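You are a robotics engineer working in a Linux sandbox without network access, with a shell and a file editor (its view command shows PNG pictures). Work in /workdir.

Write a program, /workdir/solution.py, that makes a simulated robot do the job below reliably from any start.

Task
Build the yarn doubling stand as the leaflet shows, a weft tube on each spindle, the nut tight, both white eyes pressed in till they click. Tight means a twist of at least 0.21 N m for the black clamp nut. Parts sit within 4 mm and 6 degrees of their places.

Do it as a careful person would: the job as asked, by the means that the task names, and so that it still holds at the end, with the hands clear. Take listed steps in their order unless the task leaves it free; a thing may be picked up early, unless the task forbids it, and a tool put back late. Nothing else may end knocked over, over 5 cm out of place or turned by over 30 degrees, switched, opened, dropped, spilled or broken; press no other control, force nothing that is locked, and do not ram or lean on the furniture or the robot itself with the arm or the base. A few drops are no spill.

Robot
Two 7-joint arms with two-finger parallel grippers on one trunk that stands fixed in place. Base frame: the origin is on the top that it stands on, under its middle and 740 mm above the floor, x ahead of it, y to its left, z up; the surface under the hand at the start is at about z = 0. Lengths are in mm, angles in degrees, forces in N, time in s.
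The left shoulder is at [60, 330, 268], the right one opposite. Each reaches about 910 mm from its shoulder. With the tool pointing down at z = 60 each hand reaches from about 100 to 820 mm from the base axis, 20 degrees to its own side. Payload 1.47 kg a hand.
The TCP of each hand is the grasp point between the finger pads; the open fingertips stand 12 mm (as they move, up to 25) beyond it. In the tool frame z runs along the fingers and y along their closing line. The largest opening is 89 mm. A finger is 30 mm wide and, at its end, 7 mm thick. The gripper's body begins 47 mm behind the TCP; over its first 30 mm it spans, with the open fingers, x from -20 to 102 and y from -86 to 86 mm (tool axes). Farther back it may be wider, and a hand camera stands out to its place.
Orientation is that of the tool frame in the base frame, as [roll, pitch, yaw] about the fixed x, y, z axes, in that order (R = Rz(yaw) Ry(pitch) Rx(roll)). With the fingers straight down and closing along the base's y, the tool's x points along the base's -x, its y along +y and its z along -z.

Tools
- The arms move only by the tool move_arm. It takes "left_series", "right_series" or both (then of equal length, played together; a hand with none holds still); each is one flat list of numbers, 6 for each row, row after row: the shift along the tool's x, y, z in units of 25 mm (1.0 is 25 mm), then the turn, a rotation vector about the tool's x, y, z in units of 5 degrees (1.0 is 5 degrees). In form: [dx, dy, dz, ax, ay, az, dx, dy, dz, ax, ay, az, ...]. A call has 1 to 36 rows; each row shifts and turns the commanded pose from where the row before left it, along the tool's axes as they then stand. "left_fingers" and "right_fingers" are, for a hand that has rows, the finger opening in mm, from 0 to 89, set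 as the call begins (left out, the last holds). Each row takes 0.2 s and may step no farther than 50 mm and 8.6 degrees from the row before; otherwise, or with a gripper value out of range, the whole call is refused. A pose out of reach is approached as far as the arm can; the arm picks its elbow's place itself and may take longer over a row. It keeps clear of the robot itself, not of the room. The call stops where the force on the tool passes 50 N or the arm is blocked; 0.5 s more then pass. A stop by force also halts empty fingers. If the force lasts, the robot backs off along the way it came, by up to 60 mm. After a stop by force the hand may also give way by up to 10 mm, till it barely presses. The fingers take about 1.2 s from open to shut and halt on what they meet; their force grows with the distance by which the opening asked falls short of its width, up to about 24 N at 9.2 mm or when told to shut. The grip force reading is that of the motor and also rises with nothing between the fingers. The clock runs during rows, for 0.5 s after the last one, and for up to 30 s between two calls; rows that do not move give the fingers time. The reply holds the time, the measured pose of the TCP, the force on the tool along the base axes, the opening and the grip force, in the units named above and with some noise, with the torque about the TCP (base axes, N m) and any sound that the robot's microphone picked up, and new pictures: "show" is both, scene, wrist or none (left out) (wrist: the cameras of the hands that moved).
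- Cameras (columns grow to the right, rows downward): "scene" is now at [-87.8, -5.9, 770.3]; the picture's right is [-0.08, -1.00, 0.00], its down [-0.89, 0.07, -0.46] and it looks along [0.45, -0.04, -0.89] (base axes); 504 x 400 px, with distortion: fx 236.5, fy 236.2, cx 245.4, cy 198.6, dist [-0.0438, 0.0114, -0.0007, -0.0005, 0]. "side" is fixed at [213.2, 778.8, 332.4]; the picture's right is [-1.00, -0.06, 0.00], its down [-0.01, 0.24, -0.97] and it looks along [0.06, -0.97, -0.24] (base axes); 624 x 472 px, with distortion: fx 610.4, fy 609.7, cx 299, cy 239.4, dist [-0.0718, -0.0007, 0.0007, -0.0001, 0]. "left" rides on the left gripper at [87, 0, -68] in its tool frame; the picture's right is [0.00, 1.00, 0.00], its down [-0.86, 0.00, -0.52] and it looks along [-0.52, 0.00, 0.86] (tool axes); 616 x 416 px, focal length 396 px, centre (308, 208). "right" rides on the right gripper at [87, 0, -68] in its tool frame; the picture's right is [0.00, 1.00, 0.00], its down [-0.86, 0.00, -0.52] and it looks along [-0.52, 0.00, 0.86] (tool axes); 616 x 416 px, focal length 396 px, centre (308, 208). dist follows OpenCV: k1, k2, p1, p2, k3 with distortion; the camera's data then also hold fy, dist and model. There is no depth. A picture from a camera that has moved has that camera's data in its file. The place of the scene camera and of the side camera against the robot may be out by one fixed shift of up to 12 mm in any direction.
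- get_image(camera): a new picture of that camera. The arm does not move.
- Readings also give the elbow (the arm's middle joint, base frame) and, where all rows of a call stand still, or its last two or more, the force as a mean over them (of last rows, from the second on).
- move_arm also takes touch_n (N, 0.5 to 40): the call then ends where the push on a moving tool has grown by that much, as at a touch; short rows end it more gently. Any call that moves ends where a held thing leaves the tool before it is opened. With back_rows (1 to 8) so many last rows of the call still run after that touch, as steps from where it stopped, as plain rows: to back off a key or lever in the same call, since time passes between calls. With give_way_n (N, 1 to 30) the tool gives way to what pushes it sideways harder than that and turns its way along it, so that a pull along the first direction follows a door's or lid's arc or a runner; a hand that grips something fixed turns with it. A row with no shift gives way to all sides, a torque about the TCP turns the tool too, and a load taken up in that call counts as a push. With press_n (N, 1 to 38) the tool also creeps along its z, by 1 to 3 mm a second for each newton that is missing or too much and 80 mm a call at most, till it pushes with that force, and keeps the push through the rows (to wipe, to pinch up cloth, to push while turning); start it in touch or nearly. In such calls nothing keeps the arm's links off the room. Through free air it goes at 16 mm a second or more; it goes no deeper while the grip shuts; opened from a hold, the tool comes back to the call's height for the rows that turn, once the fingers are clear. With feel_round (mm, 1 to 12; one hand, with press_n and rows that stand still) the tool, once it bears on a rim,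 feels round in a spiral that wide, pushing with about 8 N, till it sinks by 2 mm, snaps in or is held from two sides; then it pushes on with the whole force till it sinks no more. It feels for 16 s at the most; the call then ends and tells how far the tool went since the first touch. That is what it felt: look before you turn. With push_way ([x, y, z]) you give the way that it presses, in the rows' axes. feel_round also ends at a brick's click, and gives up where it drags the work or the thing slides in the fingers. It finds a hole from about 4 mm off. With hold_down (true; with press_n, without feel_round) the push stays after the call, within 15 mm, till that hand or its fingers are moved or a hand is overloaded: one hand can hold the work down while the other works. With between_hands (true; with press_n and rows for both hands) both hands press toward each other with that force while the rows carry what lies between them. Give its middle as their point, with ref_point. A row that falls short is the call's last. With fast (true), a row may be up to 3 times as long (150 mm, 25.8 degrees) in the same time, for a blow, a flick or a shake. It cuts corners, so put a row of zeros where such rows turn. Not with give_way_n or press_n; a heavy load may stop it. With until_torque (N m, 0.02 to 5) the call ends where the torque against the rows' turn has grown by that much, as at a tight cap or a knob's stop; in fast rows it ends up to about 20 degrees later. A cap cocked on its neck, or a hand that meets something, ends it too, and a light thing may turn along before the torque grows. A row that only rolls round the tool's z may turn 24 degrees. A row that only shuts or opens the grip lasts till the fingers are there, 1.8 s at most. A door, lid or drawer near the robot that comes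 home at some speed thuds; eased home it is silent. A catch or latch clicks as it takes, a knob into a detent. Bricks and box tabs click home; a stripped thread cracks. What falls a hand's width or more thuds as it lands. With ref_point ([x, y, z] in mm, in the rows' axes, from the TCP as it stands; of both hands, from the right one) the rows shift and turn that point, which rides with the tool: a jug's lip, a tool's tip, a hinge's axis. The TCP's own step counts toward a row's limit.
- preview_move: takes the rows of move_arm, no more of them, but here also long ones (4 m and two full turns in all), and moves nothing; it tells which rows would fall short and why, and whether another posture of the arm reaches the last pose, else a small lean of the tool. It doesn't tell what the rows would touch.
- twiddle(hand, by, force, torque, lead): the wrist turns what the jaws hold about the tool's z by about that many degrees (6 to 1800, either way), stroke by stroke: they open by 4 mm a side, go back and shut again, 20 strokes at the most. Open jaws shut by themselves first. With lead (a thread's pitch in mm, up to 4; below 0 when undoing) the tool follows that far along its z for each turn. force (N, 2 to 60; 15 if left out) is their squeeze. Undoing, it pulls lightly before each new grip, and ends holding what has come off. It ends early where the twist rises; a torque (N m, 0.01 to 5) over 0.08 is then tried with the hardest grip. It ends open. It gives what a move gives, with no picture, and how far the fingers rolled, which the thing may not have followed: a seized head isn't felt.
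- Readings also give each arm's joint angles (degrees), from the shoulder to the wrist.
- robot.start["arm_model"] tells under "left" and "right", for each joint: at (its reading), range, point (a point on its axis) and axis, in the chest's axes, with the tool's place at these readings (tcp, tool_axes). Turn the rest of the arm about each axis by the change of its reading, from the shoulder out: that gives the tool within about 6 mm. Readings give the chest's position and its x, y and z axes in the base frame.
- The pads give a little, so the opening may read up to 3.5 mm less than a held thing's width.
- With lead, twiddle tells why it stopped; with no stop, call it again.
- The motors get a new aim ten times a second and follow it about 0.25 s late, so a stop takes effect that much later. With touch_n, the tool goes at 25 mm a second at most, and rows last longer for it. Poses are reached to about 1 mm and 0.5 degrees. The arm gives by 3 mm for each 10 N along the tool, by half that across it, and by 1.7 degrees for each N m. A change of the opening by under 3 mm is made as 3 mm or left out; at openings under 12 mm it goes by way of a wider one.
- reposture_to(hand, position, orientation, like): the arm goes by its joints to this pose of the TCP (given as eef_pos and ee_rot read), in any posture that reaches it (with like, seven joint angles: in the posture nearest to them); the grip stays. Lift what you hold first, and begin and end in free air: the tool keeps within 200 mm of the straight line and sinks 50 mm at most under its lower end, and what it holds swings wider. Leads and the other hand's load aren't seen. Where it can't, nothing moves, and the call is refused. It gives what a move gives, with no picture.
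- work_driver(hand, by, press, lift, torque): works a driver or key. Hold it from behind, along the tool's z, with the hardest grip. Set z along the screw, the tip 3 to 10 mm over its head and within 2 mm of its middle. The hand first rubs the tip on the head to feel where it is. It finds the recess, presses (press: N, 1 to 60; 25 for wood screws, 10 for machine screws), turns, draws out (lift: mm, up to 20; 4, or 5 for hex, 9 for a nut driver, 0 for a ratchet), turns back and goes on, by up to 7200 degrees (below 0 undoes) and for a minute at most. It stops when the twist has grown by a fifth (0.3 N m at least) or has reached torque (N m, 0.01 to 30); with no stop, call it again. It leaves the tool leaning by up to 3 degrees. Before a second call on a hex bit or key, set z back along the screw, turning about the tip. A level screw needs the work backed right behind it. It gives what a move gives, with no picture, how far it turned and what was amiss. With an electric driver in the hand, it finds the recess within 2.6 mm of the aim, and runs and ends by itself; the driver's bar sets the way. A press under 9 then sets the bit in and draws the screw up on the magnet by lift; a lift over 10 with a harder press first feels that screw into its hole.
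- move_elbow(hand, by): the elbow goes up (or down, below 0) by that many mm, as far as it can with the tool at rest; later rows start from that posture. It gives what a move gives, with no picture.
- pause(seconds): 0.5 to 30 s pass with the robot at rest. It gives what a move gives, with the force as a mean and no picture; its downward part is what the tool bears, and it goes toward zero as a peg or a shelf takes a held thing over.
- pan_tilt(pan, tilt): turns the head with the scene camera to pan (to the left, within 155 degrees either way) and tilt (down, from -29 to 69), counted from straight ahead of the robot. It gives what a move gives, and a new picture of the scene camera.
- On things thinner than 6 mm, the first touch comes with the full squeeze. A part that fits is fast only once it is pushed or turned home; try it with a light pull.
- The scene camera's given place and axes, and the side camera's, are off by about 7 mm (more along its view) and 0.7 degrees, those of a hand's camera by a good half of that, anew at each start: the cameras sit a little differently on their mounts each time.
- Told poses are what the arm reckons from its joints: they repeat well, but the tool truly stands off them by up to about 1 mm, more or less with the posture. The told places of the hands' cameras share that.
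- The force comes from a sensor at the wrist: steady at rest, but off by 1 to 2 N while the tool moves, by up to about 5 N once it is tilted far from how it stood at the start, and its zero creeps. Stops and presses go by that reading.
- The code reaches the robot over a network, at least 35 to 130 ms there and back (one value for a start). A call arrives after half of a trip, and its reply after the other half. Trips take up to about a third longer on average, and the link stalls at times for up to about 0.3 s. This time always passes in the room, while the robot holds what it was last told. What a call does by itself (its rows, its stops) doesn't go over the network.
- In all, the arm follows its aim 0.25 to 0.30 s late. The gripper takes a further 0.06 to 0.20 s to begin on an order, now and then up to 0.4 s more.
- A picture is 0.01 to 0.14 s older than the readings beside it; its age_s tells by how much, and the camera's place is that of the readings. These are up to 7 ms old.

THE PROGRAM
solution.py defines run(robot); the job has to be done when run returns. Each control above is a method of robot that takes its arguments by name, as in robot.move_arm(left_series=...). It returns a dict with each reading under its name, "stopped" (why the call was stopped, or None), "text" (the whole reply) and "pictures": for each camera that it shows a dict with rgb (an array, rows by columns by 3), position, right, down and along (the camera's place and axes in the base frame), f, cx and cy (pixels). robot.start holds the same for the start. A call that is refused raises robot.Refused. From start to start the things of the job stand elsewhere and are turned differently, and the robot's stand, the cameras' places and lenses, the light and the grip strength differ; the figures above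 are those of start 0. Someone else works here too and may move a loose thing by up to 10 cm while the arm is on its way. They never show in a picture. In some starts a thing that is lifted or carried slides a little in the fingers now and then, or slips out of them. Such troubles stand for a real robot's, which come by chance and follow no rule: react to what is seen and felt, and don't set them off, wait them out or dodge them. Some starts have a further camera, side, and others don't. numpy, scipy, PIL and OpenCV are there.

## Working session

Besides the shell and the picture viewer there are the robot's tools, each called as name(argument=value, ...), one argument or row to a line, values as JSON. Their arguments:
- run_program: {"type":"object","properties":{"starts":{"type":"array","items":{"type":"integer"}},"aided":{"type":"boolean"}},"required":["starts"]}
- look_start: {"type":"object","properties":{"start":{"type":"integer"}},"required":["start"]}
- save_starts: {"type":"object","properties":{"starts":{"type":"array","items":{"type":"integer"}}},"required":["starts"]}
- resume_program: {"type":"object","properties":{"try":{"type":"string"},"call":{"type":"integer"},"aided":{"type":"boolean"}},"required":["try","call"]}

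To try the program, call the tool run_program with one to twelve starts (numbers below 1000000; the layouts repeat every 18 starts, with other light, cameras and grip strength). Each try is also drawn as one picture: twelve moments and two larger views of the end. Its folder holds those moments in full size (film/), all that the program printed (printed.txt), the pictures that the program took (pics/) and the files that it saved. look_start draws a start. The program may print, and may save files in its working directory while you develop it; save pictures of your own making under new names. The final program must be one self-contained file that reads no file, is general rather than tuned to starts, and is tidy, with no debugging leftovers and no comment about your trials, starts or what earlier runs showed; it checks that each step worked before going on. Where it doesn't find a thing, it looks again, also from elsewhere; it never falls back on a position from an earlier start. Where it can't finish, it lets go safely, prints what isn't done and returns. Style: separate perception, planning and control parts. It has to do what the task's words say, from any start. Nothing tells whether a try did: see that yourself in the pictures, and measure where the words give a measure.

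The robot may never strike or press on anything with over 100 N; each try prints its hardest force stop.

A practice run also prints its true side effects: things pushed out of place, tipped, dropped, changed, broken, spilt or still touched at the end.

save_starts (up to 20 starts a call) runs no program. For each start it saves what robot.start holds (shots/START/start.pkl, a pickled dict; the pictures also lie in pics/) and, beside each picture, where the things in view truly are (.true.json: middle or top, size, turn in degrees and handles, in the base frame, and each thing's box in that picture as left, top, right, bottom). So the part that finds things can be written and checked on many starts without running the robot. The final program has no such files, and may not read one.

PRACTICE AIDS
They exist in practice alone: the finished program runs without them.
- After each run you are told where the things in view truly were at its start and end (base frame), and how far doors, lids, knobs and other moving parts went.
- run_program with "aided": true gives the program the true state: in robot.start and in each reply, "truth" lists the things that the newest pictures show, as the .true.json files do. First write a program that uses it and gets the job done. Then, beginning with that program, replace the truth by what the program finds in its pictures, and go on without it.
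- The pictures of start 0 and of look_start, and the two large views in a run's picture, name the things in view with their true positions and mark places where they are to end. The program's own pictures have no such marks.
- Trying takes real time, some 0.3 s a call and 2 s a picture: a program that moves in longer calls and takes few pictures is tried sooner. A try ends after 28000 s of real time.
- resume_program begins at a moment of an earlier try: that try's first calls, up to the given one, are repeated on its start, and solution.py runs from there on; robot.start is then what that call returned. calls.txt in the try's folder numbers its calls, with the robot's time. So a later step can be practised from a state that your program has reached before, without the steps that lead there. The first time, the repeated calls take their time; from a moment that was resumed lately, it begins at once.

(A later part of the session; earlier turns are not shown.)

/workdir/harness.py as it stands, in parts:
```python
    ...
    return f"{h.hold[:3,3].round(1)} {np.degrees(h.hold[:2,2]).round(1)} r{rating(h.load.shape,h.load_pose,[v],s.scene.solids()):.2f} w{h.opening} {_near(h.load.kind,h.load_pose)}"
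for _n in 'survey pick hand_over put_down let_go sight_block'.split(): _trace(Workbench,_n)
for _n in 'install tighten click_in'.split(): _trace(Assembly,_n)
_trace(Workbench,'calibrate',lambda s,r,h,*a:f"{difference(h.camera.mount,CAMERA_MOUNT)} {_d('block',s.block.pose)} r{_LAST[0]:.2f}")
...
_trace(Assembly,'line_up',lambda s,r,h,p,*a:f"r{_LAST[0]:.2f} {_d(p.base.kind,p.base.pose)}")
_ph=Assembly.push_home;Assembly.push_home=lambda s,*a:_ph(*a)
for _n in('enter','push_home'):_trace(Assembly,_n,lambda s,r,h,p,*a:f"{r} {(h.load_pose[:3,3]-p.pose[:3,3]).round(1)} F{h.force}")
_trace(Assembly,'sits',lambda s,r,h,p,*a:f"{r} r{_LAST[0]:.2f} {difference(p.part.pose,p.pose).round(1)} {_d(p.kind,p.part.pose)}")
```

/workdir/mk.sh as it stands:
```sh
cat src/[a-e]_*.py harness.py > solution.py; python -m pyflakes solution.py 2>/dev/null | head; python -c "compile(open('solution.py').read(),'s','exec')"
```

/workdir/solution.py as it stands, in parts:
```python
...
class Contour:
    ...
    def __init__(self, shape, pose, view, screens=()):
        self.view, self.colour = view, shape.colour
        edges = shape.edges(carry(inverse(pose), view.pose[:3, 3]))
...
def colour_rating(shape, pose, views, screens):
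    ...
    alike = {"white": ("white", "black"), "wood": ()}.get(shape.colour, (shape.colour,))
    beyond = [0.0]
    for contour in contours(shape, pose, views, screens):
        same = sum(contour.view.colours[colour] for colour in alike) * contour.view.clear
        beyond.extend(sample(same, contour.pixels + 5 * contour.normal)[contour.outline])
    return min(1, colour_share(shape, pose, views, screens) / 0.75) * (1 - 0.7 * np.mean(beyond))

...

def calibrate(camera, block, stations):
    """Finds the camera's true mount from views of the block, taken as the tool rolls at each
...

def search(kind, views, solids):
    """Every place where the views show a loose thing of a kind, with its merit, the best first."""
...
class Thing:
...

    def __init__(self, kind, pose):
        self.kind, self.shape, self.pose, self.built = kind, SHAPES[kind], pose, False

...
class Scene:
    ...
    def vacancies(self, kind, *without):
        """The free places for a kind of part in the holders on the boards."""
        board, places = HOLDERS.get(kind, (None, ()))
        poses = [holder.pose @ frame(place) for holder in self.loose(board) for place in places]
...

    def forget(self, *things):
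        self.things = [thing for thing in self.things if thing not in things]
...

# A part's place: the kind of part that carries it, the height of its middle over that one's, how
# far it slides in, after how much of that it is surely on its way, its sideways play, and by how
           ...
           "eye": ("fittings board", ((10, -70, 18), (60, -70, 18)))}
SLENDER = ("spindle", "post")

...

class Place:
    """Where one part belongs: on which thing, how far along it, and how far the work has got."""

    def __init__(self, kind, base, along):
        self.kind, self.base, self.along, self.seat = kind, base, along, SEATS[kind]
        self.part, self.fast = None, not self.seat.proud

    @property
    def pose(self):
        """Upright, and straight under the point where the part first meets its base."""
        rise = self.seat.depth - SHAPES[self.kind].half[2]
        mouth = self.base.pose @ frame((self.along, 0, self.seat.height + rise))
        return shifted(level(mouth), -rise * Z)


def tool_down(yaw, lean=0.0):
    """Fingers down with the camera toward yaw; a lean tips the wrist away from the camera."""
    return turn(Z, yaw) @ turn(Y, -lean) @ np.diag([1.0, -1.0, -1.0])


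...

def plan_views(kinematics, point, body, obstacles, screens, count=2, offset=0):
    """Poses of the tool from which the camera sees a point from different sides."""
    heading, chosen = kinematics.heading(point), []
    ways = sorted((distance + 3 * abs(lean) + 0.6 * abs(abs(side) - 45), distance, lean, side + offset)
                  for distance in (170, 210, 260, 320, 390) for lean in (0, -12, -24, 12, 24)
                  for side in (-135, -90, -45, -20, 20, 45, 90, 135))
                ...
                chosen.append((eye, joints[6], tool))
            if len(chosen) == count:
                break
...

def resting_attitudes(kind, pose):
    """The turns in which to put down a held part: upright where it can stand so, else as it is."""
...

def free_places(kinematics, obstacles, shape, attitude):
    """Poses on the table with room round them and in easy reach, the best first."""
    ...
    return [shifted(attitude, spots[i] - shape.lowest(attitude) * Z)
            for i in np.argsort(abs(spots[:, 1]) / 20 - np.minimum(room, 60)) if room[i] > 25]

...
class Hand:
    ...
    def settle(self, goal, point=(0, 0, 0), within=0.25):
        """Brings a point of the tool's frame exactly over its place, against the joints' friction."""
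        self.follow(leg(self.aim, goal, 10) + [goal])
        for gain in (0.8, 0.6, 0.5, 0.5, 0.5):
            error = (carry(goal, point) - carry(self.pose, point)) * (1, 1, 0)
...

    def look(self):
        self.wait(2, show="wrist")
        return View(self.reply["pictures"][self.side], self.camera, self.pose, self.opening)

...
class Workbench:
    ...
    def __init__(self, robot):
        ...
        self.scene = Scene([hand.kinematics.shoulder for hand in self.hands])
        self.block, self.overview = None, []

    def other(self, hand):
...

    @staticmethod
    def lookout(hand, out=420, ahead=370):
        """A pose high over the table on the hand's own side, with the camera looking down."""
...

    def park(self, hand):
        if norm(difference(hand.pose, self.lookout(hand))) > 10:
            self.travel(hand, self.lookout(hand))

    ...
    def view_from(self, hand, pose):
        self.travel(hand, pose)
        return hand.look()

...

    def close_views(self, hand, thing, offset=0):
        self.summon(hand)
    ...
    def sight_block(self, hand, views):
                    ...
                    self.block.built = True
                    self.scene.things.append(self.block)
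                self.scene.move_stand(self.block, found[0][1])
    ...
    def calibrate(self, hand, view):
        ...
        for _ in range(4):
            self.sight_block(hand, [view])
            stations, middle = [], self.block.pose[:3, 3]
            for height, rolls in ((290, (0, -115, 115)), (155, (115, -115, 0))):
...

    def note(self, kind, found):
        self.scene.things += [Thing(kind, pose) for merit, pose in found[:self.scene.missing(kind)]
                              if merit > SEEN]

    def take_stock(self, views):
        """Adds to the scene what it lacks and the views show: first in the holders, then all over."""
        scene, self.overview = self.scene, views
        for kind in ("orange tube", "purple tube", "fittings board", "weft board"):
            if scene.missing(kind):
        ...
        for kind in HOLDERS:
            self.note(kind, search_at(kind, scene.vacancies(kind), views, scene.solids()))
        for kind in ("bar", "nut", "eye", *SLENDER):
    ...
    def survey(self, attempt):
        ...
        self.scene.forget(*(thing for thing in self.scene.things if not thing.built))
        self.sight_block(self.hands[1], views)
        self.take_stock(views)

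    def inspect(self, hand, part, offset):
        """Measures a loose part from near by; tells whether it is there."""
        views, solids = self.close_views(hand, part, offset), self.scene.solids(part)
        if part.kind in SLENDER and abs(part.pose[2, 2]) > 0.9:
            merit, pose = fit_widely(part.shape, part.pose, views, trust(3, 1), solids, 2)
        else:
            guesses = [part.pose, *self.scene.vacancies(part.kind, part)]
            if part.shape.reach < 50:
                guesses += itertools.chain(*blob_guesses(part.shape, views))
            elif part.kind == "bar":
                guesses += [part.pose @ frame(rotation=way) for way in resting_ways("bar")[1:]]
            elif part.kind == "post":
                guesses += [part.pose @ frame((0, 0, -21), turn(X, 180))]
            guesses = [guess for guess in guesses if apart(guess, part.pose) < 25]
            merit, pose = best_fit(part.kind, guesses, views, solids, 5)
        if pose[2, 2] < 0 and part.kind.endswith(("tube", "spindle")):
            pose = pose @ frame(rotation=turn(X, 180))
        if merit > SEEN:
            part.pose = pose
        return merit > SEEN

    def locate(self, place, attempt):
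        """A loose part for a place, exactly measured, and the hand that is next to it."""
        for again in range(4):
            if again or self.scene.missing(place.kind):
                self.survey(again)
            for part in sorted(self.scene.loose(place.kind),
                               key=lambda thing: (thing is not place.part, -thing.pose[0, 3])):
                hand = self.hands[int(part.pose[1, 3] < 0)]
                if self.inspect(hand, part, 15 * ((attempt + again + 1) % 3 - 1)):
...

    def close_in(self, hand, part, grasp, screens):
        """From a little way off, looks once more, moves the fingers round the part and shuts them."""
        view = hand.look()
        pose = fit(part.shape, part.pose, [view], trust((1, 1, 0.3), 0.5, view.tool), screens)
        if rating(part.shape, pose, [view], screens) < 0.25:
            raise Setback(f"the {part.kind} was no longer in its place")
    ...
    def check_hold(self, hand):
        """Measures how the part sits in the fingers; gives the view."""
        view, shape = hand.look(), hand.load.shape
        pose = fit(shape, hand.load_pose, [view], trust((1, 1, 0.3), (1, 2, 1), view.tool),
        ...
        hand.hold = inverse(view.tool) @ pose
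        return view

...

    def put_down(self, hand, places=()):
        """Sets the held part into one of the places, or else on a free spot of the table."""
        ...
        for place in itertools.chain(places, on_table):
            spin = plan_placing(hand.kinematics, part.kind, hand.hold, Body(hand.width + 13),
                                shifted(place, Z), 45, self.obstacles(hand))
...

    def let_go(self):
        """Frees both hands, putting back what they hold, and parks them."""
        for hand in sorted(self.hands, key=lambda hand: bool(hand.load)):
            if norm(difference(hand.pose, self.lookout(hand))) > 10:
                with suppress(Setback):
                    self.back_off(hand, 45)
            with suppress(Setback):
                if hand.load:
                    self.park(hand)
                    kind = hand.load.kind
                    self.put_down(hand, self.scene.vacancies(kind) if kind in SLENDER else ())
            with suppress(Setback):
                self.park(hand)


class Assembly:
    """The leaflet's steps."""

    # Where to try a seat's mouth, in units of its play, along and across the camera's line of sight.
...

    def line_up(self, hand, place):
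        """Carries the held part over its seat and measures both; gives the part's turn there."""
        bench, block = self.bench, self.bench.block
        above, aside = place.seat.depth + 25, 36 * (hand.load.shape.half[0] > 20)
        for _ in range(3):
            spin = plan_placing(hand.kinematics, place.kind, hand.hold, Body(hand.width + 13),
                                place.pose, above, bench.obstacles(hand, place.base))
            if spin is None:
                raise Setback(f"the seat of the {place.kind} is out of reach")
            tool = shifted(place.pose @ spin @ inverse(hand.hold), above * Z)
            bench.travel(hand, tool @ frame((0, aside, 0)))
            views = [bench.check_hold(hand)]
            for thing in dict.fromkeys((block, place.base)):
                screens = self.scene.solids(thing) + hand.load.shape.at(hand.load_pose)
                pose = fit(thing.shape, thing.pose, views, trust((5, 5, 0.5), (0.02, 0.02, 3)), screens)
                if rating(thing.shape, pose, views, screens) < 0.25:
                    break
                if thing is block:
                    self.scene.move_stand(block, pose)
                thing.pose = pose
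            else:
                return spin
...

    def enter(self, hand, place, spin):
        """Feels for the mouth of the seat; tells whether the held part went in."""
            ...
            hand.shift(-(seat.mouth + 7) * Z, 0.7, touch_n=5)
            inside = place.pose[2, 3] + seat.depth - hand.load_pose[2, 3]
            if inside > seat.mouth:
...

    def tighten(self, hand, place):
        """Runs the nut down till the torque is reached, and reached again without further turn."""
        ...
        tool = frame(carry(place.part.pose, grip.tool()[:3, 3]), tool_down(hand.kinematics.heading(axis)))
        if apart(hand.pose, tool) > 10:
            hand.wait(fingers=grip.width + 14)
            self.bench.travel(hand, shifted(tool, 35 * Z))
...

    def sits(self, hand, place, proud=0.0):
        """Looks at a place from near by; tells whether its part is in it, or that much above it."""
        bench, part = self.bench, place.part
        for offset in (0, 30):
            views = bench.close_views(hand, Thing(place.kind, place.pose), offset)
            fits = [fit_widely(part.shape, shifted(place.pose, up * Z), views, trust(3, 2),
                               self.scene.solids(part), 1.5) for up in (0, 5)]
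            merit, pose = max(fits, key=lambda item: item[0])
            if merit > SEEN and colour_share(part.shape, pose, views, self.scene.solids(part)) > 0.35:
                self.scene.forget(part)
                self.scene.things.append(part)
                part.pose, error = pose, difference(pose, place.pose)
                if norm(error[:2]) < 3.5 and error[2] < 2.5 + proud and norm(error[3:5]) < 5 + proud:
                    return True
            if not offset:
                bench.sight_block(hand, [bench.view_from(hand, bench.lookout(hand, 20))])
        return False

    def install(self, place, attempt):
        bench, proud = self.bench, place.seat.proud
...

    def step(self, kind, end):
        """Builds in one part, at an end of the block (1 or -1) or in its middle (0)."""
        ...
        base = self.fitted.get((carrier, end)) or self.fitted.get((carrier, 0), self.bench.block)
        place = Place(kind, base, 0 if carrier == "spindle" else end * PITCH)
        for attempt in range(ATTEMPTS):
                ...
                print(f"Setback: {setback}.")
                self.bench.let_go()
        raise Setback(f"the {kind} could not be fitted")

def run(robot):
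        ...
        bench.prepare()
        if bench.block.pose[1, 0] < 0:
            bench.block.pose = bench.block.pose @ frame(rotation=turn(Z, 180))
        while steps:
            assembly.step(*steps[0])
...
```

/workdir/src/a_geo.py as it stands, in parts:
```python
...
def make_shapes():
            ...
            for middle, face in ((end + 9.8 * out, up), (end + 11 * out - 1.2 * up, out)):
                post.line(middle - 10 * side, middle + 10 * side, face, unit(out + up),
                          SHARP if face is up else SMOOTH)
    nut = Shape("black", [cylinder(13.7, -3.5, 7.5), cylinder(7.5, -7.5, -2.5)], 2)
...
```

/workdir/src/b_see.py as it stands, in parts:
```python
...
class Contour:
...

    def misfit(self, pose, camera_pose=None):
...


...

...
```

```bash
cd /workdir && python - <<'E'
exec(open('ed.py').read())
sub(B,'''    def misfit(self, pose, camera_pose=None):''','''    def across(self, pose, way):
        """The share of each point's motion in the picture that crosses its edge, for a shift."""
        motion = self.view.project(carry(pose, self.local) + way) - self.pixels
        return (unit(motion) * self.normal).sum(1)

    def misfit(self, pose, camera_pose=None):''')
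E
(timeout 560 python t8.py 013_start52 013_start59 013_start36 > o1.txt 2>&1 &  timeout 560 python t8.py 013_start60 013_start56 013_start57 >o2.txt 2>&1; wait); cat o1.txt o2.txt | sed -E 's/ +/ /g'| cut -c1-150 | head -60
```

```text
52 27 spindle [ 0. 0. -1.4] [ 1. 0.1 -1.3 0. -0.5 0. ]
52 60 post [0 0 0] [ 0.1 0.1 -12. 0.1 -0.4 -0. ]
52 60 post [ 0. 0. -10.6] [ 0.2 0. -10.6 0. -0.5 0. ]
52 62 post real slide [0.8 0.1 0.9] [ 0.1 0.1 2.3 0. -0.5 -0.4]
52 88 post [0. 0. 3.5] [14.5 -0. 3.4 -0. 1.2 0.1]
52 89 post [0. 0. 3.2] [ 0.2 0. 3.1 -0. 2.8 -0. ]
52 120 post [ 0. 0. -11.5] [ 0.2 0.1 -11.5 0. -0.3 0. ]
52 149 post [ 0. 0. -9.1] [ 0.1 0.1 -1.3 0. -1. -0.1]
52 152 post [ 0. 0. -11.8] [ 1. -0. -11.8 0.2 1.6 -0. ]
52 178 post [ 0. 0. -11.7] [ 0.2 0. -11.7 0. -0.3 0. ]
59 59 post [0 0 0] [ 0.2 0. -1.3 0.1 -0.9 0. ]
59 59 post [0. 0. 2.4] [ 0.2 0. -1.3 0.1 -0.9 0. ]
59 85 nut [ 0. 0. -1.1] [ 0.8 0.1 -0.9 -0.1 0.6 -0. ]
36 110 eye [0. 0. 1.1] [-0.8 -0. 0.9 -0. 0.1 -0. ]
bar 0 med 0.02 p90 0.03 max 0.0 | z med 0.03 p90 0.64 max 0.7 | x med 0.02 p90 0.03 max 0.0 |
eye 0 med 0.03 p90 0.09 max 0.1 | z med 0.04 p90 0.13 max 1.2 | x med 0.04 p90 0.87 max 4.2 |
ndle 0 med 0.02 p90 0.11 max 0.1 | z med 0.03 p90 0.14 max 1.6 | x med 0.14 p90 7.21 max 9.6 |
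nut 0 med 0.03 p90 0.06 max 0.1 | z med 0.04 p90 0.07 max 1.3 | x med 0.05 p90 2.57 max 6.6 |
post 0 med 0.20 p90 0.27 max 12.0 | z med 0.44 p90 11.58 max 14.9 | x med 0.25 p90 18.11 max 19.6 |
tube 0 med 0.13 p90 0.31 max 0.4 | z med 0.21 p90 0.41 max 0.5 | x med 0.14 p90 1.99 max 6.3 |
0.37982800062636884
60 32 spindle [ 0. 0. -1.4] [ 0. 0. -18.3 0.1 0.4 -0. ]
60 59 post [ 0. 0. -10.2] [ 0.1 0.1 -25.4 0. -0.2 -0. ]
60 90 nut real slide [1.4 1.1 1.6] [-0.1 0.1 -5. -0.1 2.4 0. ]
60 140 eye real slide [-0.2 -0.1 -0.3] [-0. 0.1 -2.8 0.3 0.6 -0. ]
56 33 spindle real slide [-0. -0.3 1.3] [-0. 0. 9.6 -0.1 -0.8 -0. ]
57 25 spindle [0. 0. 5.1] [-6.4 -0.4 5.1 0.1 0. -0. ]
bar 0 med 0.01 p90 0.03 max 0.0 | z med 0.04 p90 0.20 max 0.2 | x med 0.02 p90 0.04 max 0.1 |
eye 0 med 0.03 p90 0.08 max 0.1 | z med 0.04 p90 0.08 max 0.1 | x med 0.05 p90 0.13 max 3.0 |
ndle 0 med 0.02 p90 0.05 max 0.2 | z med 0.03 p90 0.31 max 18.3 | x med 0.95 p90 5.72 max 9.1 |
nut 0 med 0.02 p90 0.06 max 0.1 | z med 0.03 p90 0.06 max 0.1 | x med 0.03 p90 0.16 max 2.5 |
post 0 med 0.15 p90 0.25 max 0.3 | z med 0.36 p90 8.16 max 25.4 | x med 0.19 p90 1.23 max 2.4 |
tube 0 med 0.17 p90 0.24 max 0.3 | z med 0.24 p90 0.38 max 0.5 | x med 0.18 p90 3.38 max 11.9 |
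0.43277524482636226
```

```bash
cd /workdir && cat > t9.py <<'E'
exec(open('dev.py').read())
for a in sys.argv[1:]:
    d,l=a.split(':');R,get=run_views(d)
    for i in map(int,l.split(',')):
        r=R[i];T=frame(r['p'],r['R']);t=min(r['truth'],key=lambda t:norm(np.array(t['centre'])-carry(T,(0,0,50))));print(d[-2:],i,t['name'][-5:],carry(inverse(T),t['centre']).round(1),t['tilt'],r['w'],end=' | ')
E
python t9.py 013_start60:78,79,80,81,82,83,85,87,89,90,91,93,95,97,99,101,103,106,109,111,139,140,141; python sv.py 3 013_start52:60,62,88
```

```text
60 78 p nut [ 0.7  0.6 21.3] 0 26.0 | 60 79 e bar [ 0.4 -0.3 72.3] 0 26.0 | 60 80 p nut [ 0.8 -0.1 22.4] 20 26.0 | 60 81 p nut [-0.7 -0.1 19.7] 21 26.0 | 60 82 p nut [-0.5  0.4 19.6] 21 26.0 | 60 83 p nut [-0.8  0.4 20. ] 21 26.0 | 60 85 p nut [-1.1 -0.1 18.3] 21 25.6 | 60 87 p nut [-1.4  0.  18.2] 21 25.6 | 60 89 p nut [-2.   0.3 18.4] 21 25.6 | 60 90 e bar [ 1.2  0.5 72.2] 0 25.6 | 60 91 p nut [-1.6  0.  17.8] 21 25.6 | 60 93 p nut [-3.   0.1 13.3] 22 25.6 | 60 95 p nut [-3.6 -0.1 12.9] 22 25.6 | 60 97 p nut [-2.3 -0.2 12.8] 22 25.6 | 60 99 p nut [-2.7 -0.3 13.5] 22 25.6 | 60 101 e bar [ 0.5  0.4 71.9] 0 25.6 | 60 103 p nut [-2.5  0.3 13.7] 22 25.6 | 60 106 p nut [-3.8  0.1  7.5] 22 25.6 | 60 109 p nut [-3.9 -0.1  7.4] 22 25.6 | 60 111 p nut [-3.4  0.2  8.4] 22 25.6 | 60 139 d eye [-8.5 -0.  23.9] 1 20.4 | 60 140 d eye [-7.9  0.1 20.3] 1 20.4 | 60 141 d eye [-7.6 -0.2 18.3] 1 19.9 | 
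```

View /workdir/pics/a.png

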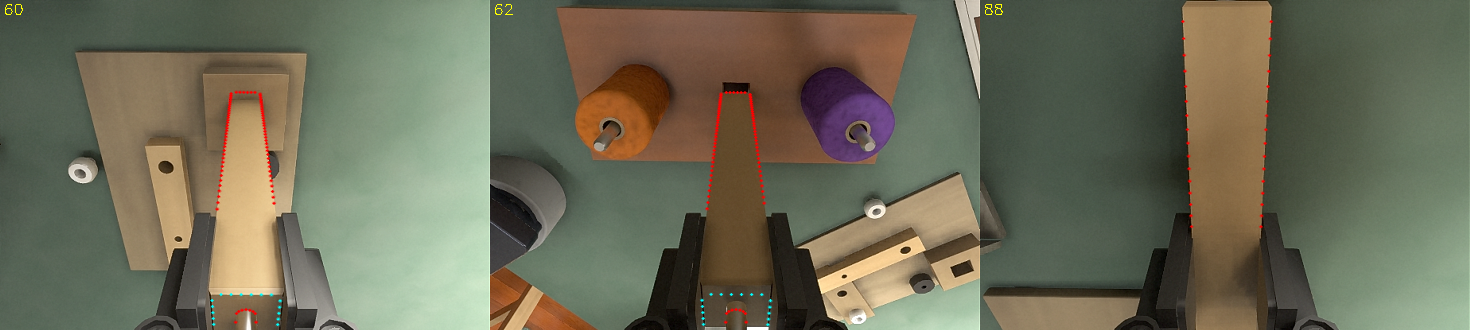

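```bash
cd /workdir && python - <<'E'
exec(open('ed.py').read())
sub(A,''', face, unit(out + up),
                          SHARP if face is up else SMOOTH)''',''', face, unit(out + up))''')
sub(B,'''    def across(self''','''    def support(self):
        """How well the picture bears out each point, from 0 to 1."""
        self.match(2.5)
        return self.clearness / (1 + (self.offset / 1.4) ** 4)

    def across(self''')
between(B,'def rating(','def all_round','''def rating(shape, pose, views, screens=()):
    """How well the edges in the views bear a pose out, from 0 to 1."""
    support, weight, share = [0.0], [1e-6], 0.0
    for contour in contours(shape, pose, views, screens):
        support.extend(contour.support())
        weight.extend(1 + contour.rim)
        share += contour.share
    return np.average(support, weights=weight) * min(1, 2.5 * share)


def evidence(shape, pose, views, screens, way):
    """What speaks for a pose, less what speaks against it, among the edges that lie across a way."""
    return sum((c.support() - 0.3) @ ((1 + c.rim) * (0.05 + c.across(pose, way) ** 2))
               for c in contours(shape, pose, views, screens))


def slid(shape, pose, views, screens, way, span=18):
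    """The few poses along a way at which the views bear a shape out best."""
    poses = [shifted(pose, step * way) for step in np.linspace(-span, span, 49)]
    return [p for _, p in distinct([(evidence(shape, p, views, screens, way), p) for p in poses], 2)[:3]]


def track(shape, pose, view, screens):
    """The pose of a held part, which may have slid between the pads: along them, or up or down."""
    views, (_, closing, along) = [view], view.tool[:3, :3].T
    stayed = fit(shape, pose, views, trust((0.5, 1, 0.4), (1, 2, 1), view.tool), screens, 1.5)
    rated = [(1.3 * max(evidence(shape, stayed, views, screens, along), 0) + 0.5, stayed)]
    for way in (along, unit(Z - closing[2] * closing)):
        for guess in slid(shape, pose, views, screens, way):
            moved = fit(shape, guess, views, trust((0.5, 1, 1), (1, 2, 1), view.tool), screens, 1)
            rated.append((evidence(shape, moved, views, screens, along), moved))
    return max(rated, key=lambda item: item[0])[1]


''')
s=open('t8.py').read().replace(",('x',(rng.choice([-1,1])*rng.uniform(1,8),0,0))",",('x',np.array((.3,0,1))*rng.uniform(-8,8))");open('t8.py','w').write(s)
E
(timeout 560 python t8.py 013_start52 013_start59 013_start36 013_start55 > o1.txt 2>&1 &  timeout 560 python t8.py 013_start60 013_start56 013_start57 013_start50 >o2.txt 2>&1; wait); cat o1.txt o2.txt | sed -E 's/ +/ /g'| cut -c1-150 | head -60
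```

```text
52 24 spindle [0. 0. 1.2] [-0. -0. 1.1 -0.1 1.3 0. ]
52 33 spindle [0. 0. 1.4] [-0.1 -0. 1.3 -0.1 1.4 0. ]
52 42 purple tube [ 0. 0. -8.1] [ 1.5 -0. -0.9 -0. 0.1 0. ]
52 62 post real slide [0.8 0.1 0.9] [ 0.1 0.1 2.3 0. -0.5 -0.4]
52 88 post [0. 0. 1.9] [ 0. -0.1 1.8 -0.1 1.6 0.1]
52 89 post [ 0. 0. -3.6] [-0.1 0.5 -3.5 0.2 -2.5 -0.3]
59 41 purple tube [ 0. 0. -1.3] [ 0.6 -0.1 -1. 0.1 -0.8 0. ]
59 59 post [0. 0. 7.1] [ 0.2 0. -1.3 0.1 -0.8 0. ]
36 51 orange tube [ 0. 0. -11.] [ 0.9 -0. -0.9 0.1 -0.6 -0. ]
36 78 nut [0. 0. 1.7] [-0.9 0. 1. -0. -0.2 -0. ]
55 41 purple tube [ 0. 0. -6.9] [ 0.8 0. -0.9 -0.1 -0.8 0. ]
55 114 eye [ 0. 0. -1.9] [ 1.1 0. -1.1 0. 0.5 0. ]
bar 0 med 0.02 p90 0.03 max 0.0 | z med 0.09 p90 0.57 max 0.8 | x med 1.81 p90 2.36 max 3.1 |
eye 0 med 0.05 p90 0.11 max 0.1 | z med 0.10 p90 0.25 max 1.5 | x med 1.09 p90 2.54 max 2.7 |
ndle 0 med 0.02 p90 0.04 max 0.1 | z med 0.06 p90 0.78 max 1.3 | x med 1.49 p90 2.61 max 3.1 |
nut 0 med 0.03 p90 0.09 max 0.1 | z med 0.10 p90 0.22 max 1.3 | x med 1.82 p90 2.50 max 3.3 |
post 0 med 0.26 p90 0.36 max 0.4 | z med 0.58 p90 0.98 max 3.5 | x med 1.02 p90 2.53 max 6.2 |
tube 0 med 0.17 p90 0.27 max 0.4 | z med 0.40 p90 1.14 max 1.8 | x med 0.83 p90 1.97 max 2.4 |
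0.3655419757491664
60 24 spindle [0. 0. 1.2] [-0.6 -0. 0.8 -0. 0.5 0. ]
60 33 spindle [0. 0. 1.4] [-0.7 -0. 1. -0. 0.5 -0. ]
60 42 purple tube [ 0. 0. -8.1] [ 0.8 0.1 -1. 0. -0.8 0. ]
60 53 orange tube [ 0. 0. -11.3] [ 1.1 0.1 -1.2 -0. -1. 0. ]
60 90 nut real slide [1.4 1. 1.5] [-0.2 0.1 -4.9 -0.1 2.3 0. ]
60 140 eye real slide [-0.2 -0.1 -0.3] [-0. 0.1 -2.8 0.3 0.6 -0. ]
56 32 spindle [0. 0. 1.4] [-0.1 0. 1.3 -0. 1.6 -0. ]
56 33 spindle real slide [-0.1 -0.1 1. ] [-0.2 0. 9.9 -0.1 -0.7 -0. ]
57 23 spindle [ 0. 0. -1.3] [ 0.1 0. -1.2 0. -1.3 0. ]
57 24 spindle [0. 0. 1.2] [ 0.2 -0. 1.2 -0. 1.7 0. ]
57 52 orange tube [ 0. 0. -1.5] [ 0.7 -0. -1. 0.1 -0.7 0. ]
57 120 post [ 0. 0. -5.] [ 0.1 0. -16.5 0. -0. 0.1]
57 152 eye [ 0. 0. -2.] [ 1. -0. -1.2 0.1 -0.4 -0. ]
50 50 orange tube [ 0. 0. 11.6] [-2.5 0.7 2.5 0.1 0.8 -0. ]
50 51 orange tube [ 0. 0. -6.3] [ 1.1 -0.2 -2.3 0.1 -0.1 -0. ]
50 52 orange tube [ 0. 0. -8.2] [ 0.4 -0.2 -1.4 0.2 1.1 -0. ]
50 53 orange tube [0. 0. 1.7] [-0.3 0.2 1.6 -0.1 -1. 0. ]
50 90 post real slide [ 0.8 -0.3 0.6] [ 0. -0. 12.5 -0. -0.8 0.1]
bar 0 med 0.03 p90 0.09 max 0.1 | z med 0.15 p90 0.28 max 0.6 | x med 1.69 p90 2.67 max 2.7 |
eye 0 med 0.03 p90 0.09 max 0.1 | z med 0.11 p90 0.45 max 1.6 | x med 0.94 p90 2.58 max 3.1 |
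ndle 0 med 0.01 p90 0.04 max 0.1 | z med 0.08 p90 1.19 max 1.3 | x med 1.73 p90 2.55 max 2.8 |
nut 0 med 0.02 p90 0.06 max 0.1 | z med 0.06 p90 0.10 max 0.1 | x med 1.87 p90 2.76 max 2.9 |
post 0 med 0.23 p90 0.35 max 0.4 | z med 0.57 p90 0.86 max 16.5 | x med 1.64 p90 2.20 max 2.3 |
tube 0 med 0.15 p90 0.23 max 0.4 | z med 0.49 p90 1.64 max 3.6 | x med 0.84 p90 2.33 max 3.0 |
0.4131237718794081
```

```bash
cd /workdir && cat > t10.py <<'E'
# t10.py dir:kind[:n] : search in the first n surveys of a run
exec(open('dev.py').read())
for a in sys.argv[1:]:
    d,k,*n=a.split(':');R,get=run_views(d);I=[i for i,r in enumerate(R) if r['tag']=='survey']
    for j in (map(int,n[0].split(',')) if n else (0,)):
        V=[get(i) for i in I[6*j:6*j+6]];sc=run_scene(d,V[-1].rec['call'],True);sc.forget(*sc.loose(k));t0=time.time()
        tr={tuple(t['centre']):t['tilt'] for v in V for t in v.rec['truth'] if KIND.get(t['name'])==k}
        r=search(k,V,sc.solids())
        print(d[-3:],k,I[6*j],tr,*['%.2f(c%.2f) %s t%.0f'%(m,colour_share(SHAPES[k],P,V,sc.solids()),P[:3,3].round(),angle_between(P[:3,2],Z)) for m,P in r[:3]],'%.0fs'%(time.time()-t0),flush=True)
E
(timeout 560 python t10.py 013_start51:spindle:0,1,2 013_start52:post > o1.txt 2>&1 &  timeout 560 python t10.py 013_start56:spindle:0,1,2 013_start57:post >o2.txt 2>&1; wait); cat o1.txt o2.txt | sed -E 's/ +/ /g; s/\.0?([],) ])/\1/g'| cut -c1-220
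```

```text
t51 spindle 39 {(393, 38, 72): 0, (255, 183, 4): 90} 0.58(c0.74) [258 186 2] t88 0.33(c0.87) [306 522 9] t96 0.25(c0.79) [284 514 13] t81 9s
t51 spindle 47 {(393, 38, 72): 0, (255, 183, 4): 90} 0.44(c0.78) [271 209 1] t88 0.35(c0.93) [236 577 7] t88 0.31(c0.83) [304 521 5] t90 8s
t51 spindle 55 {(393, 38, 72): 0, (255, 183, 4): 90} 0.61(c0.78) [255 182 1] t88 0.29(c0.54) [357 651 11] t83 0.27(c0.94) [232 557 14] t83 7s
t52 post 73 {(481, -370, 25): 100} 0.79(c0.94) [ 481 -370 26] t100 0.24(c0.97) [ 309 -275 23] t95 0.11(c0.78) [ 431 -357 23] t74 9s
t56 spindle 75 {(276, 29, 72): 0, (385, 306, 32): 90} 0.73(c0.76) [383 307 34] t90 0.41(c0.95) [235 579 9] t96 0.29(c0.77) [357 589 11] t97 9s
t56 spindle 81 {(276, 29, 72): 0, (385, 306, 32): 90} 0.49(c0.90) [ 517 -152 26] t91 0.30(c0.92) [229 558 13] t83 0.28(c0.51) [356 653 10] t83 7s
t56 spindle 96 {(276, 29, 72): 0, (385, 306, 32): 90} 0.73(c0.74) [383 307 34] t90 0.37(c0.68) [361 591 5] t93 0.35(c0.96) [234 562 6] t90 9s
t57 post 58 {(383, -370, 109): 0} 0.20(c0.70) [ 301 -326 31] t93 0.19(c0.71) [ 281 -324 38] t89 0.18(c0.74) [ 324 -365 34] t94 5s
```

```bash
cd /workdir && python - <<'E'
exec(open('ed.py').read())
sub(B,'''        self.match(2.5)
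        return self.clearness / (1 + (self.offset / 1.4) ** 4)
''','''        self.match(2.5)
        support = self.clearness / (1 + (self.offset / 1.4) ** 4)
        if self.colour != "steel":
            return support
        # Steel mirrors its surroundings at its outline, but shows a gleam down its middle.
        core = self.view.project(carry(self.pose, self.local * (0.2, 0.2, 0.96)))
        gleam = self.view.colours["steel"]
        return np.maximum(support, 0.6 * (sample(gleam, core) - sample(gleam, self.pixels + 3 * self.normal)))
''')
sub(B,'self.view, self.colour = view, shape.colour','self.view, self.pose, self.colour = view, pose, shape.colour')
sub(B,'''    beyond, full = [0.0], 0.25 if shape.colour == "steel" else 0.75
''','''    beyond = [0.0]
''')
sub(B,'screens) / full)','screens) / 0.75)')
sub(B,'def outline_spots(','''def rested(shape, pose, solids):
    """A lying rod's pose, raised or lowered by a little so that it bears on the solids."""
    along, slopes = np.linspace(-0.9, 0.9, 30) * shape.half[2], np.linspace(-0.08, 0.08, 33)
    gap = gaps(carry(pose, along[:, None] * Z), solids) - shape.half[0]
    rises = (-gap - slopes[:, None] * along).max(1)
    if abs(rises.min()) > 6:
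        return pose
    tip = turn_onto(pose[:3, 2], pose[:3, 2] + slopes[rises.argmin()] * Z)
    return frame(pose[:3, 3] + rises.min() * Z, tip @ pose[:3, :3])


def outline_spots(''')

# planning: seats, places, views
between(C,"# A part's place:",'SLENDER =','''# A part's seat: the kind of thing that carries it, the height of its middle over that one's, how far
# it slides in, after how much of that it is surely on its way, its sideways play, within what height
# it has surely met the bottom, and how far it may stand proud till it is screwed or pressed home.
Seat = namedtuple("Seat", "base height depth mouth play slack proud")
SEATS = {"spindle": Seat("block", 55, 22, 4, 1.2, 7, 0),
         "orange tube": Seat("spindle", -0.5, 98, 5, 2, 7, 0),
         "purple tube": Seat("spindle", -0.5, 98, 5, 2, 7, 0),
         "post": Seat("block", 95.5, 22, 4, 1.2, 7, 0),
         "bar": Seat("post", 82.5, 21, 12, 0.6, 2.6, 0),
         "nut": Seat("bar", 15.5, 10, 2, 0.7, 8.1, 5.7),
         "eye": Seat("bar", 8, 10, 3, 1.3, 6.9, 4.5)}
HOLDERS = {"spindle": (Seat("weft board", 68, 20, 4, 1.2, 7, 0), ((-40, 45), (40, 45))),
           "post": (Seat("fittings board", 108.5, 18, 4, 1.2, 7, 0), ((40, 75),)),
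           "eye": (Seat("fittings board", 18, 10, 3, 1.3, 5, 0), ((10, -70), (60, -70)))}
''')
between(C,'        board, places = HOLDERS.get','    def forget','''        seat, spots = HOLDERS.get(kind, (None, ()))
        places = [Place(kind, seat, board, spot) for spot in spots for board in self.loose(seat.base)]
        taken = [thing.pose for thing in self.loose(kind) if thing not in without]
        return [place for place in places if all(apart(place.pose, pose) > 20 for pose in taken)]

    def add(self, thing):
        self.forget(thing)
        self.things.append(thing)

''')
between(C,'class Place:','def tool_down','''class Place:
    """Where one part belongs: its seat, at a spot on a base, and how far the work there has got."""

    def __init__(self, kind, seat, base, spot):
        self.kind, self.seat, self.base, self.spot = kind, seat, base, spot
        self.part, self.fast = None, not seat.proud

    @property
    def pose(self):
        """Upright, and straight under the point where the part first meets its base."""
        rise = self.seat.depth - SHAPES[self.kind].half[2]
        mouth = self.base.pose @ frame((*self.spot, self.seat.height + rise))
        return shifted(level(mouth), -rise * Z)

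    def height_of(self, pose):
        return pose[2, 3] - self.pose[2, 3]


''')
sub(C,'''def plan_views(kinematics, point, body, obstacles, screens, count=2, offset=0):
    """Poses of the tool from which the camera sees a point from different sides."""''','''def plan_views(kinematics, point, body, obstacles, screens, nearest, offset):
    """Two poses of the tool from which the camera sees a point from different sides."""''')
sub(C,'for distance in (170, 210, 260, 320, 390) for lean','for distance in nearest + np.array((0, 40, 90, 150, 220)) for lean')
sub(C,'if len(chosen) == count:','if len(chosen) == 2:')

sub(D,'''    def look(self):
        self.wait(2, show="wrist")
        return View(self.reply["pictures"][self.side], self.camera, self.pose, self.opening)''','''    def look(self, past_load=False):
        self.wait(2, show="wrist")
        load = self.load.shape.at(self.hold) if past_load and self.load else ()
        return View(self.reply["pictures"][self.side], self.camera, self.pose, self.opening, load)''')
sub(D,'''        self.follow(leg(self.aim, goal, 10) + [goal])
''','''        self.follow(leg(self.aim, goal, 5) + [goal], touch_n=8)
''')

sub(E,'''        self.travel(hand, pose)
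        return hand.look()''','''        self.travel(hand, pose)
        return hand.look(past_load=True)''')
between(E,'    def close_views(','    def calibrate','''    def views_of(self, hand, point, screens, nearest, offset):
        self.summon(hand)
        poses = plan_views(hand.kinematics, point, hand.body(12), self.obstacles(hand), screens,
                           nearest, offset)
        if not poses:
            raise Setback(f"the {hand.side} hand found no place to look from")
        return [self.view_from(hand, pose) for pose in poses]

    def find_block(self, hand, views):
        """Finds the block, in the views or else from above, and moves the stand there."""
        scene, block = self.scene, self.block
        stand = [thing for thing in scene.things if thing.built and thing is not block]
        riders = [solid for thing in stand for solid in thing.shape.at(inverse(block.pose) @ thing.pose)]
        for attempt in range(4):
            if attempt:
                views = self.sweep(hand, attempt)
            found = search("block", views, scene.solids(block, *stand), riders)
            if found and found[0][0] > 0.3:
                scene.add(block)
                scene.move_stand(block, found[0][1])
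                return
        raise Setback("the block was not found")

    def sight_block(self, hand):
        self.find_block(hand, self.views_of(hand, self.block.neck(), (), 430, 0))

''')
sub(E,'''            self.sight_block(hand, [view])
''','''            self.find_block(hand, [view])
''')
sub(E,'self.sight_block(self.hands[1], views)','self.find_block(self.hands[1], views)')
sub(E,'''        self.block, self.overview = None, []
''','''        self.block, self.overview = Thing("block", frame(rotation=turn(Z, 90)), built=True), []
''')
sub(C,'''    def __init__(self, kind, pose):
        self.kind, self.shape, self.pose, self.built = kind, SHAPES[kind], pose, False''','''    def __init__(self, kind, pose, built=False):
        self.kind, self.shape, self.pose, self.built = kind, SHAPES[kind], pose, built''')
sub(E,'''        if bench.block.pose[1, 0] < 0:
            bench.block.pose = bench.block.pose @ frame(rotation=turn(Z, 180))
''','')
between(E,'    def note(','    def take_stock','''    def note(self, kind, found):
        """Adds the best of the finds to the scene, except where that kind was looked for in vain."""
        for merit, pose in found:
            known = [t for t in self.scene.things + self.mirages if t.kind == kind]
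            if merit > SEEN and self.scene.missing(kind) and all(apart(pose, t.pose) > 12 for t in known):
                self.scene.add(Thing(kind, pose))

''')
sub(E,'''built=True), []
''','''built=True), []
        self.mirages = []
''')
sub(E,'''            self.note(kind, search_at(kind, scene.vacancies(kind), views, scene.solids()))''','''            poses = [place.pose for place in scene.vacancies(kind)]
            self.note(kind, search_at(kind, poses, views, scene.solids()))''')
between(E,'    def inspect(','    def close_in','''    def inspect(self, hand, part, offset):
        """Measures a loose part from near by; tells whether it is there."""
        solids, standing = self.scene.solids(part), abs(part.pose[2, 2]) > 0.9
        nearest = 240 if part.kind in SLENDER and not standing else 170
        views = self.views_of(hand, part.neck(), solids, nearest, offset)
        if part.kind in SLENDER and standing:
            merit, pose = fit_widely(part.shape, part.pose, views, trust(3, 1), solids, 2)
        else:
            vacant = [place.pose for place in self.scene.vacancies(part.kind, part)]
            merit, pose = measure(part.kind, part.pose, vacant, views, solids)
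        if merit > SEEN:
            part.pose = pose
        return merit > SEEN

    def locate(self, place, attempt):
        """A loose part for a place, exactly measured, and the hand that is next to it."""
        self.mirages = []
        for again in range(4):
            if again or self.scene.missing(place.kind):
                self.survey(again)
            for part in sorted(self.scene.loose(place.kind),
                               key=lambda thing: (thing is not place.part, -thing.pose[0, 3])):
                hand = self.hands[int(part.pose[1, 3] < 0)]
                if self.inspect(hand, part, 15 * ((attempt + again + 1) % 3 - 1)):
                    return hand, part
                self.mirages += [part] if again else []
        raise Setback(f"no loose {place.kind} was found")

''')
sub(B,'def search(','''def measure(kind, pose, others, views, solids):
    """The exact pose, with its merit, of a part that is about at a pose but may lie another way."""
    shape, guesses = SHAPES[kind], [pose, *others]
    if shape.reach < 50:
        guesses += itertools.chain(*blob_guesses(shape, views, solids))
    elif kind == "bar":
        guesses += [pose @ frame(rotation=way) for way in resting_ways(kind)[1:]]
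    elif kind == "post":
        guesses += [pose @ frame((0, 0, -21), turn(X, 180))]
    merit, pose = best_fit(kind, [guess for guess in guesses if apart(guess, pose) < 25], views, solids, 5)
    if shape.reach > 50:
        merit, pose = polish(kind, pose, views, solids)
    if kind == "spindle":
        pose = rested(shape, pose, solids)
    if pose[2, 2] < 0 and kind.endswith(("tube", "spindle")):
        pose = pose @ frame(rotation=turn(X, 180))
    return merit * min(1, 2 * colour_rating(shape, pose, views, solids)), pose


def search(''')
between(E,'        view, shape = hand.look(), hand.load.shape','        return view','''        view = hand.look()
        hand.hold = inverse(view.tool) @ track(hand.load.shape, hand.load_pose, view, self.scene.solids())
''')
s=open(E).read();s=s.replace('self.scene.things.append(','self.scene.add(')
i=s.index('    def let_go(');j=s.index('\nclass Assembly');s=s[:i]+s[j:];open(E,'w').write(s)
between(E,'    def line_up(','    def enter','''    def line_up(self, hand, place):
        """Carries the held part over its seat and measures both; gives the part's turn there."""
        bench, base = self.bench, place.base
        above, aside = place.seat.depth + 30, 36 * (hand.load.shape.half[0] > 20)
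        for _ in range(3):
            spin = plan_placing(hand.kinematics, place.kind, hand.hold, Body(hand.width + 13),
                                place.pose, above, bench.obstacles(hand, base))
            if spin is None:
                raise Setback(f"the seat of the {place.kind} is out of reach")
            tool = shifted(place.pose @ spin @ inverse(hand.hold), above * Z)
            bench.travel(hand, tool @ frame((0, aside, 0)))
            views = [bench.check_hold(hand)]
            screens = self.scene.solids(base) + hand.load.shape.at(hand.load_pose)
            pose = fit(base.shape, base.pose, views, trust((5, 5, 0.5), (0.02, 0.02, 2)), screens)
            if rating(base.shape, pose, views, screens) > 0.25:
                base.pose = pose
                return spin
            bench.sight_block(hand)
        raise Setback(f"the seat of the {place.kind} was not seen")

''')
sub(E,'inside = place.pose[2, 3] + seat.depth - hand.load_pose[2, 3]','inside = seat.depth - place.height_of(hand.load_pose)')
between(E,'    @staticmethod\n    def push_home','    def tighten','''    def push_home(self, hand, place):
        """Slides the held part down its seat; tells whether it met the bottom."""
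        for force, twist in ((7, 2), (10, -4), (12, 2), (15, 0)):
            met = hand.feel((-place.height_of(hand.load_pose) - 7) * Z, force)
            self.bench.check_hold(hand)
            height = place.height_of(hand.load_pose)
            if height < -5 or (met and height < place.seat.slack):
                return met
            hand.move(nudged(hand.aim, np.r_[0.15 * hand.force[:2], 2, 0, 0, twist]))
        return False

    def insert(self, hand, place):
        """Brings the held part into its seat, as far as a light push takes it."""
        for again in range(2):
            if again:
                self.bench.sight_block(hand)
            hand.sounds = ""
            if self.enter(hand, place, self.line_up(hand, place)) and self.push_home(hand, place):
                self.scene.add(hand.leave() if place.kind == "nut" else hand.release())
                place.fast = place.fast or (place.kind == "eye" and hand.heard_click())
                return
            self.bench.lift(hand, (place.seat.depth + 30 - place.height_of(hand.load_pose)) * Z)
        raise Setback(f"the {place.kind} did not go into its seat")

''')
sub(E,'''        if apart(hand.pose, tool) > 10:
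''','''        if apart(hand.pose, tool) > 3:
''')
between(E,'    def sits(','    def install','''    def sits(self, hand, place, proud=0.0):
        """Looks at a place from near by; tells whether its part is in it, or that much above it."""
        part = place.part
        for offset in (0, 30):
            if offset:
                self.bench.sight_block(hand)
            screens = self.scene.solids(part)
            views = self.bench.views_of(hand, Thing(part.kind, place.pose).neck(), screens, 170, offset)
            merit, pose = max((fit_widely(part.shape, shifted(place.pose, up * Z), views, trust(3, 2),
                                          screens, 1.5) for up in (0, 5)), key=lambda item: item[0])
            if merit > SEEN and looks_like(part.shape, pose, views, screens):
                part.pose, error = pose, difference(pose, place.pose)
                self.scene.add(part)
                if norm(error[:2]) < 3.5 and error[2] < 2.5 + proud and norm(error[3:5]) < 5 + proud:
                    return True
        return False

''')
sub(E,'''        place = Place(kind, base, 0 if carrier == "spindle" else end * PITCH)''','''        place = Place(kind, SEATS[kind], base, (0 if carrier == "spindle" else end * PITCH, 0))''')
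sub(E,'''                self.bench.let_go()
''','''                self.let_go()
''')
sub(E,'''    bench.let_go()
''','''    assembly.let_go()
''')
sub(E,'''    def step(self''','''    def let_go(self):
        """Frees both hands, putting what they hold back in its holder or on the table; parks them."""
        bench = self.bench
        for hand in sorted(bench.hands, key=lambda hand: bool(hand.load)):
            with suppress(Setback):
                if hand.load and hand.load.kind in SLENDER and hand.hold[2, 2] < -0.7:
                    for place in self.scene.vacancies(hand.load.kind)[:1]:
                        self.insert(hand, place)
            with suppress(Setback):
                if not bench.parked(hand):
                    bench.back_off(hand, 45)
                if hand.load:
                    bench.park(hand)
                    bench.put_down(hand)
            with suppress(Setback):
                bench.park(hand)

    def step(self''')
sub(E,'''    def park(self, hand):
        if norm(difference(hand.pose, self.lookout(hand))) > 10:
''','''    def parked(self, hand):
        return norm(difference(hand.pose, self.lookout(hand))) < 10

    def park(self, hand):
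        if not self.parked(hand):
''')
between(E,'    def put_down(','            spin = plan_placing(hand.kinematics, part.kind','''    def put_down(self, hand):
        """Sets the held part down on a free spot of the table."""
        part = hand.load
        places = (pose for attitude in resting_attitudes(part.kind, hand.hold, part.pose)
                  for pose in free_places(hand.kinematics, self.obstacles(hand), part.shape, attitude)
                  if bare(self.overview, part.shape, pose))
        for place in places:
''')
between(C,'def resting_attitudes','def free_places','''def resting_attitudes(kind, hold, found):
    """The turns in which to put down a held part: upright if it can stand, flat, or as it was found."""
    axis = SHAPES[kind].lengthwise
    held = tool_down(0) @ hold[:3, :3]
    ways = [turn_onto(held @ axis, held @ axis * (1, 1, 0)) @ held] if kind in SLENDER else []
    if kind != "spindle" and hold[2, 2] < -0.4:
        ways.insert(0, level(frame(rotation=held)))
    return [frame(rotation=turn(Z, yaw) @ way[:3, :3])
            for way in (*ways, found) for yaw in (0, 60, -60, 120, -120)]


''')
sub(C,'- np.minimum(room, 60)) if room[i] > 25]','- np.minimum(room, 60))[:20] if room[i] > 25]')
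H='harness.py'
sub(H,"_ph=Assembly.push_home;Assembly.push_home=lambda s,*a:_ph(*a)\n","")
sub(H,"put_down let_go sight_block'","put_down sight_block'")
sub(H,"'install tighten click_in'","'install tighten click_in let_go'")
open('drop.py','w').write('''
# ---- deliberate drops (development only) ----
_lu=Assembly.line_up;_fo=Hand.follow;DROP={}
def _line_up(self,hand,place):
    if 'rng' not in DROP: DROP['rng']=np.random.default_rng(int(abs(SPY.start['left_eef_pos'][0]*1000+SPY.start['pictures']['left']['rgb'].sum())))
    if place not in DROP:
        DROP[place]=1
        if place.base.built and DROP['rng'].random()<ODDS[place.kind.split()[-1]]: DROP['now']=1
    return _lu(self,hand,place)
def _follow(self,path,*a,**k):
    if DROP.pop('now',0):
        n=DROP['rng'].integers(1,len(path)+1);_fo(self,path[:n]);kind=self.load.kind;self.load=None
        _fo(self,(path[n:]+[path[-1]])[:3],fingers=self.width+13);log('!! DROP',kind,self.pose[:3,3])
        raise Setback('dropped '+kind)
    return _fo(self,path,*a,**k)
Assembly.line_up=_line_up;Hand.follow=_follow
ODDS=dict(spindle=.25,tube=.3,post=.5,bar=.6,nut=.7,eye=.6);ATTEMPTS=3
''')
E
sh mk.sh; cat drop.py >> solution.py; sed -i 's/b.close_views=lambda/b.views_of=lambda/; s/return b$/b.mirages=[];return b/' t7.py
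cat > t5.py <<'E'
exec(open('dev.py').read())
R,get=run_views('013_start51');sc=run_scene('013_start51',156);V=[get(53),get(54)];t=sc.loose('spindle')[0]
m,P=measure('spindle',t.pose,[],V,sc.solids(t));print(m,P[:3,3],P[:3,2])
E
python t5.py; (timeout 500 python t7.py 0 > o1.txt 2>&1 &  timeout 500 python t10.py 013_start51:spindle:0,1 013_start56:spindle:0,1 >o2.txt 2>&1; wait); cat o1.txt o2.txt| sed -E 's/ +/ /g; s/\.0?([],) ])/\1/g'
```

```text
0.5249962650654331 [255.5  183.72   4.04] [0.57 0.82 0.  ]
Traceback (most recent call last):
 File "/workdir/t7.py", line 7, in <module>
 t=Thing('block',[T for k,T,_ in tr if k=='block'][0]);t.built=True;b.scene.things.append(t);b.scene.fixtures+=find_leaflet(S);b.take_stock(S)
 ~~~~~~~~~~~~^^^
 File "/workdir/src/e_job.py", line 137, in take_stock
 self.note(kind, search(kind, views, scene.solids()))
 ~~~~~~^^^^^^^^^^^^^^^^^^^^^^^^^^^^^
 File "/workdir/src/b_see.py", line 473, in search
 groups = blob_guesses(shape, views, solids) if shape.reach < 50 else outline_guesses(kind, views, solids)
 ~~~~~~~~~~~~^^^^^^^^^^^^^^^^^^^^^^
 File "/workdir/src/b_see.py", line 333, in blob_guesses
 ray = ray[in_work_area(ray) & (size > 0.3) & (size < 4) & (gap > 2) & (gap < shape.reach + 5)
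 ~~~~~~~~~~~~^^^^^
 File "/workdir/src/b_see.py", line 308, in in_work_area
 return (point[:2] > WORK_AREA[0]).all() and (point[:2] < WORK_AREA[1]).all()
 ^^^^^^^^^^^^^^^^^^^^^^^^
ValueError: operands could not be broadcast together with shapes (2,3) (2,) 
t51 spindle 39 {(393, 38, 72): 0, (255, 183, 4): 90} 0.66(c0.74) [258 186 2] t88 0.37(c0.87) [306 522 9] t96 0.27(c0.79) [284 514 13] t81 8s
t51 spindle 47 {(393, 38, 72): 0, (255, 183, 4): 90} 0.67(c0.80) [256 183 3] t90 0.38(c0.93) [235 582 6] t92 0.36(c0.93) [234 563 4] t89 8s
t56 spindle 75 {(276, 29, 72): 0, (385, 306, 32): 90} 0.80(c0.76) [385 307 34] t90 0.42(c0.95) [235 579 9] t96 0.31(c0.77) [357 589 11] t97 8s
t56 spindle 81 {(276, 29, 72): 0, (385, 306, 32): 90} 0.58(c0.88) [ 514 -151 26] t89 0.33(c0.92) [229 558 13] t83 0.31(c0.86) [353 593 14] t80 7s
```

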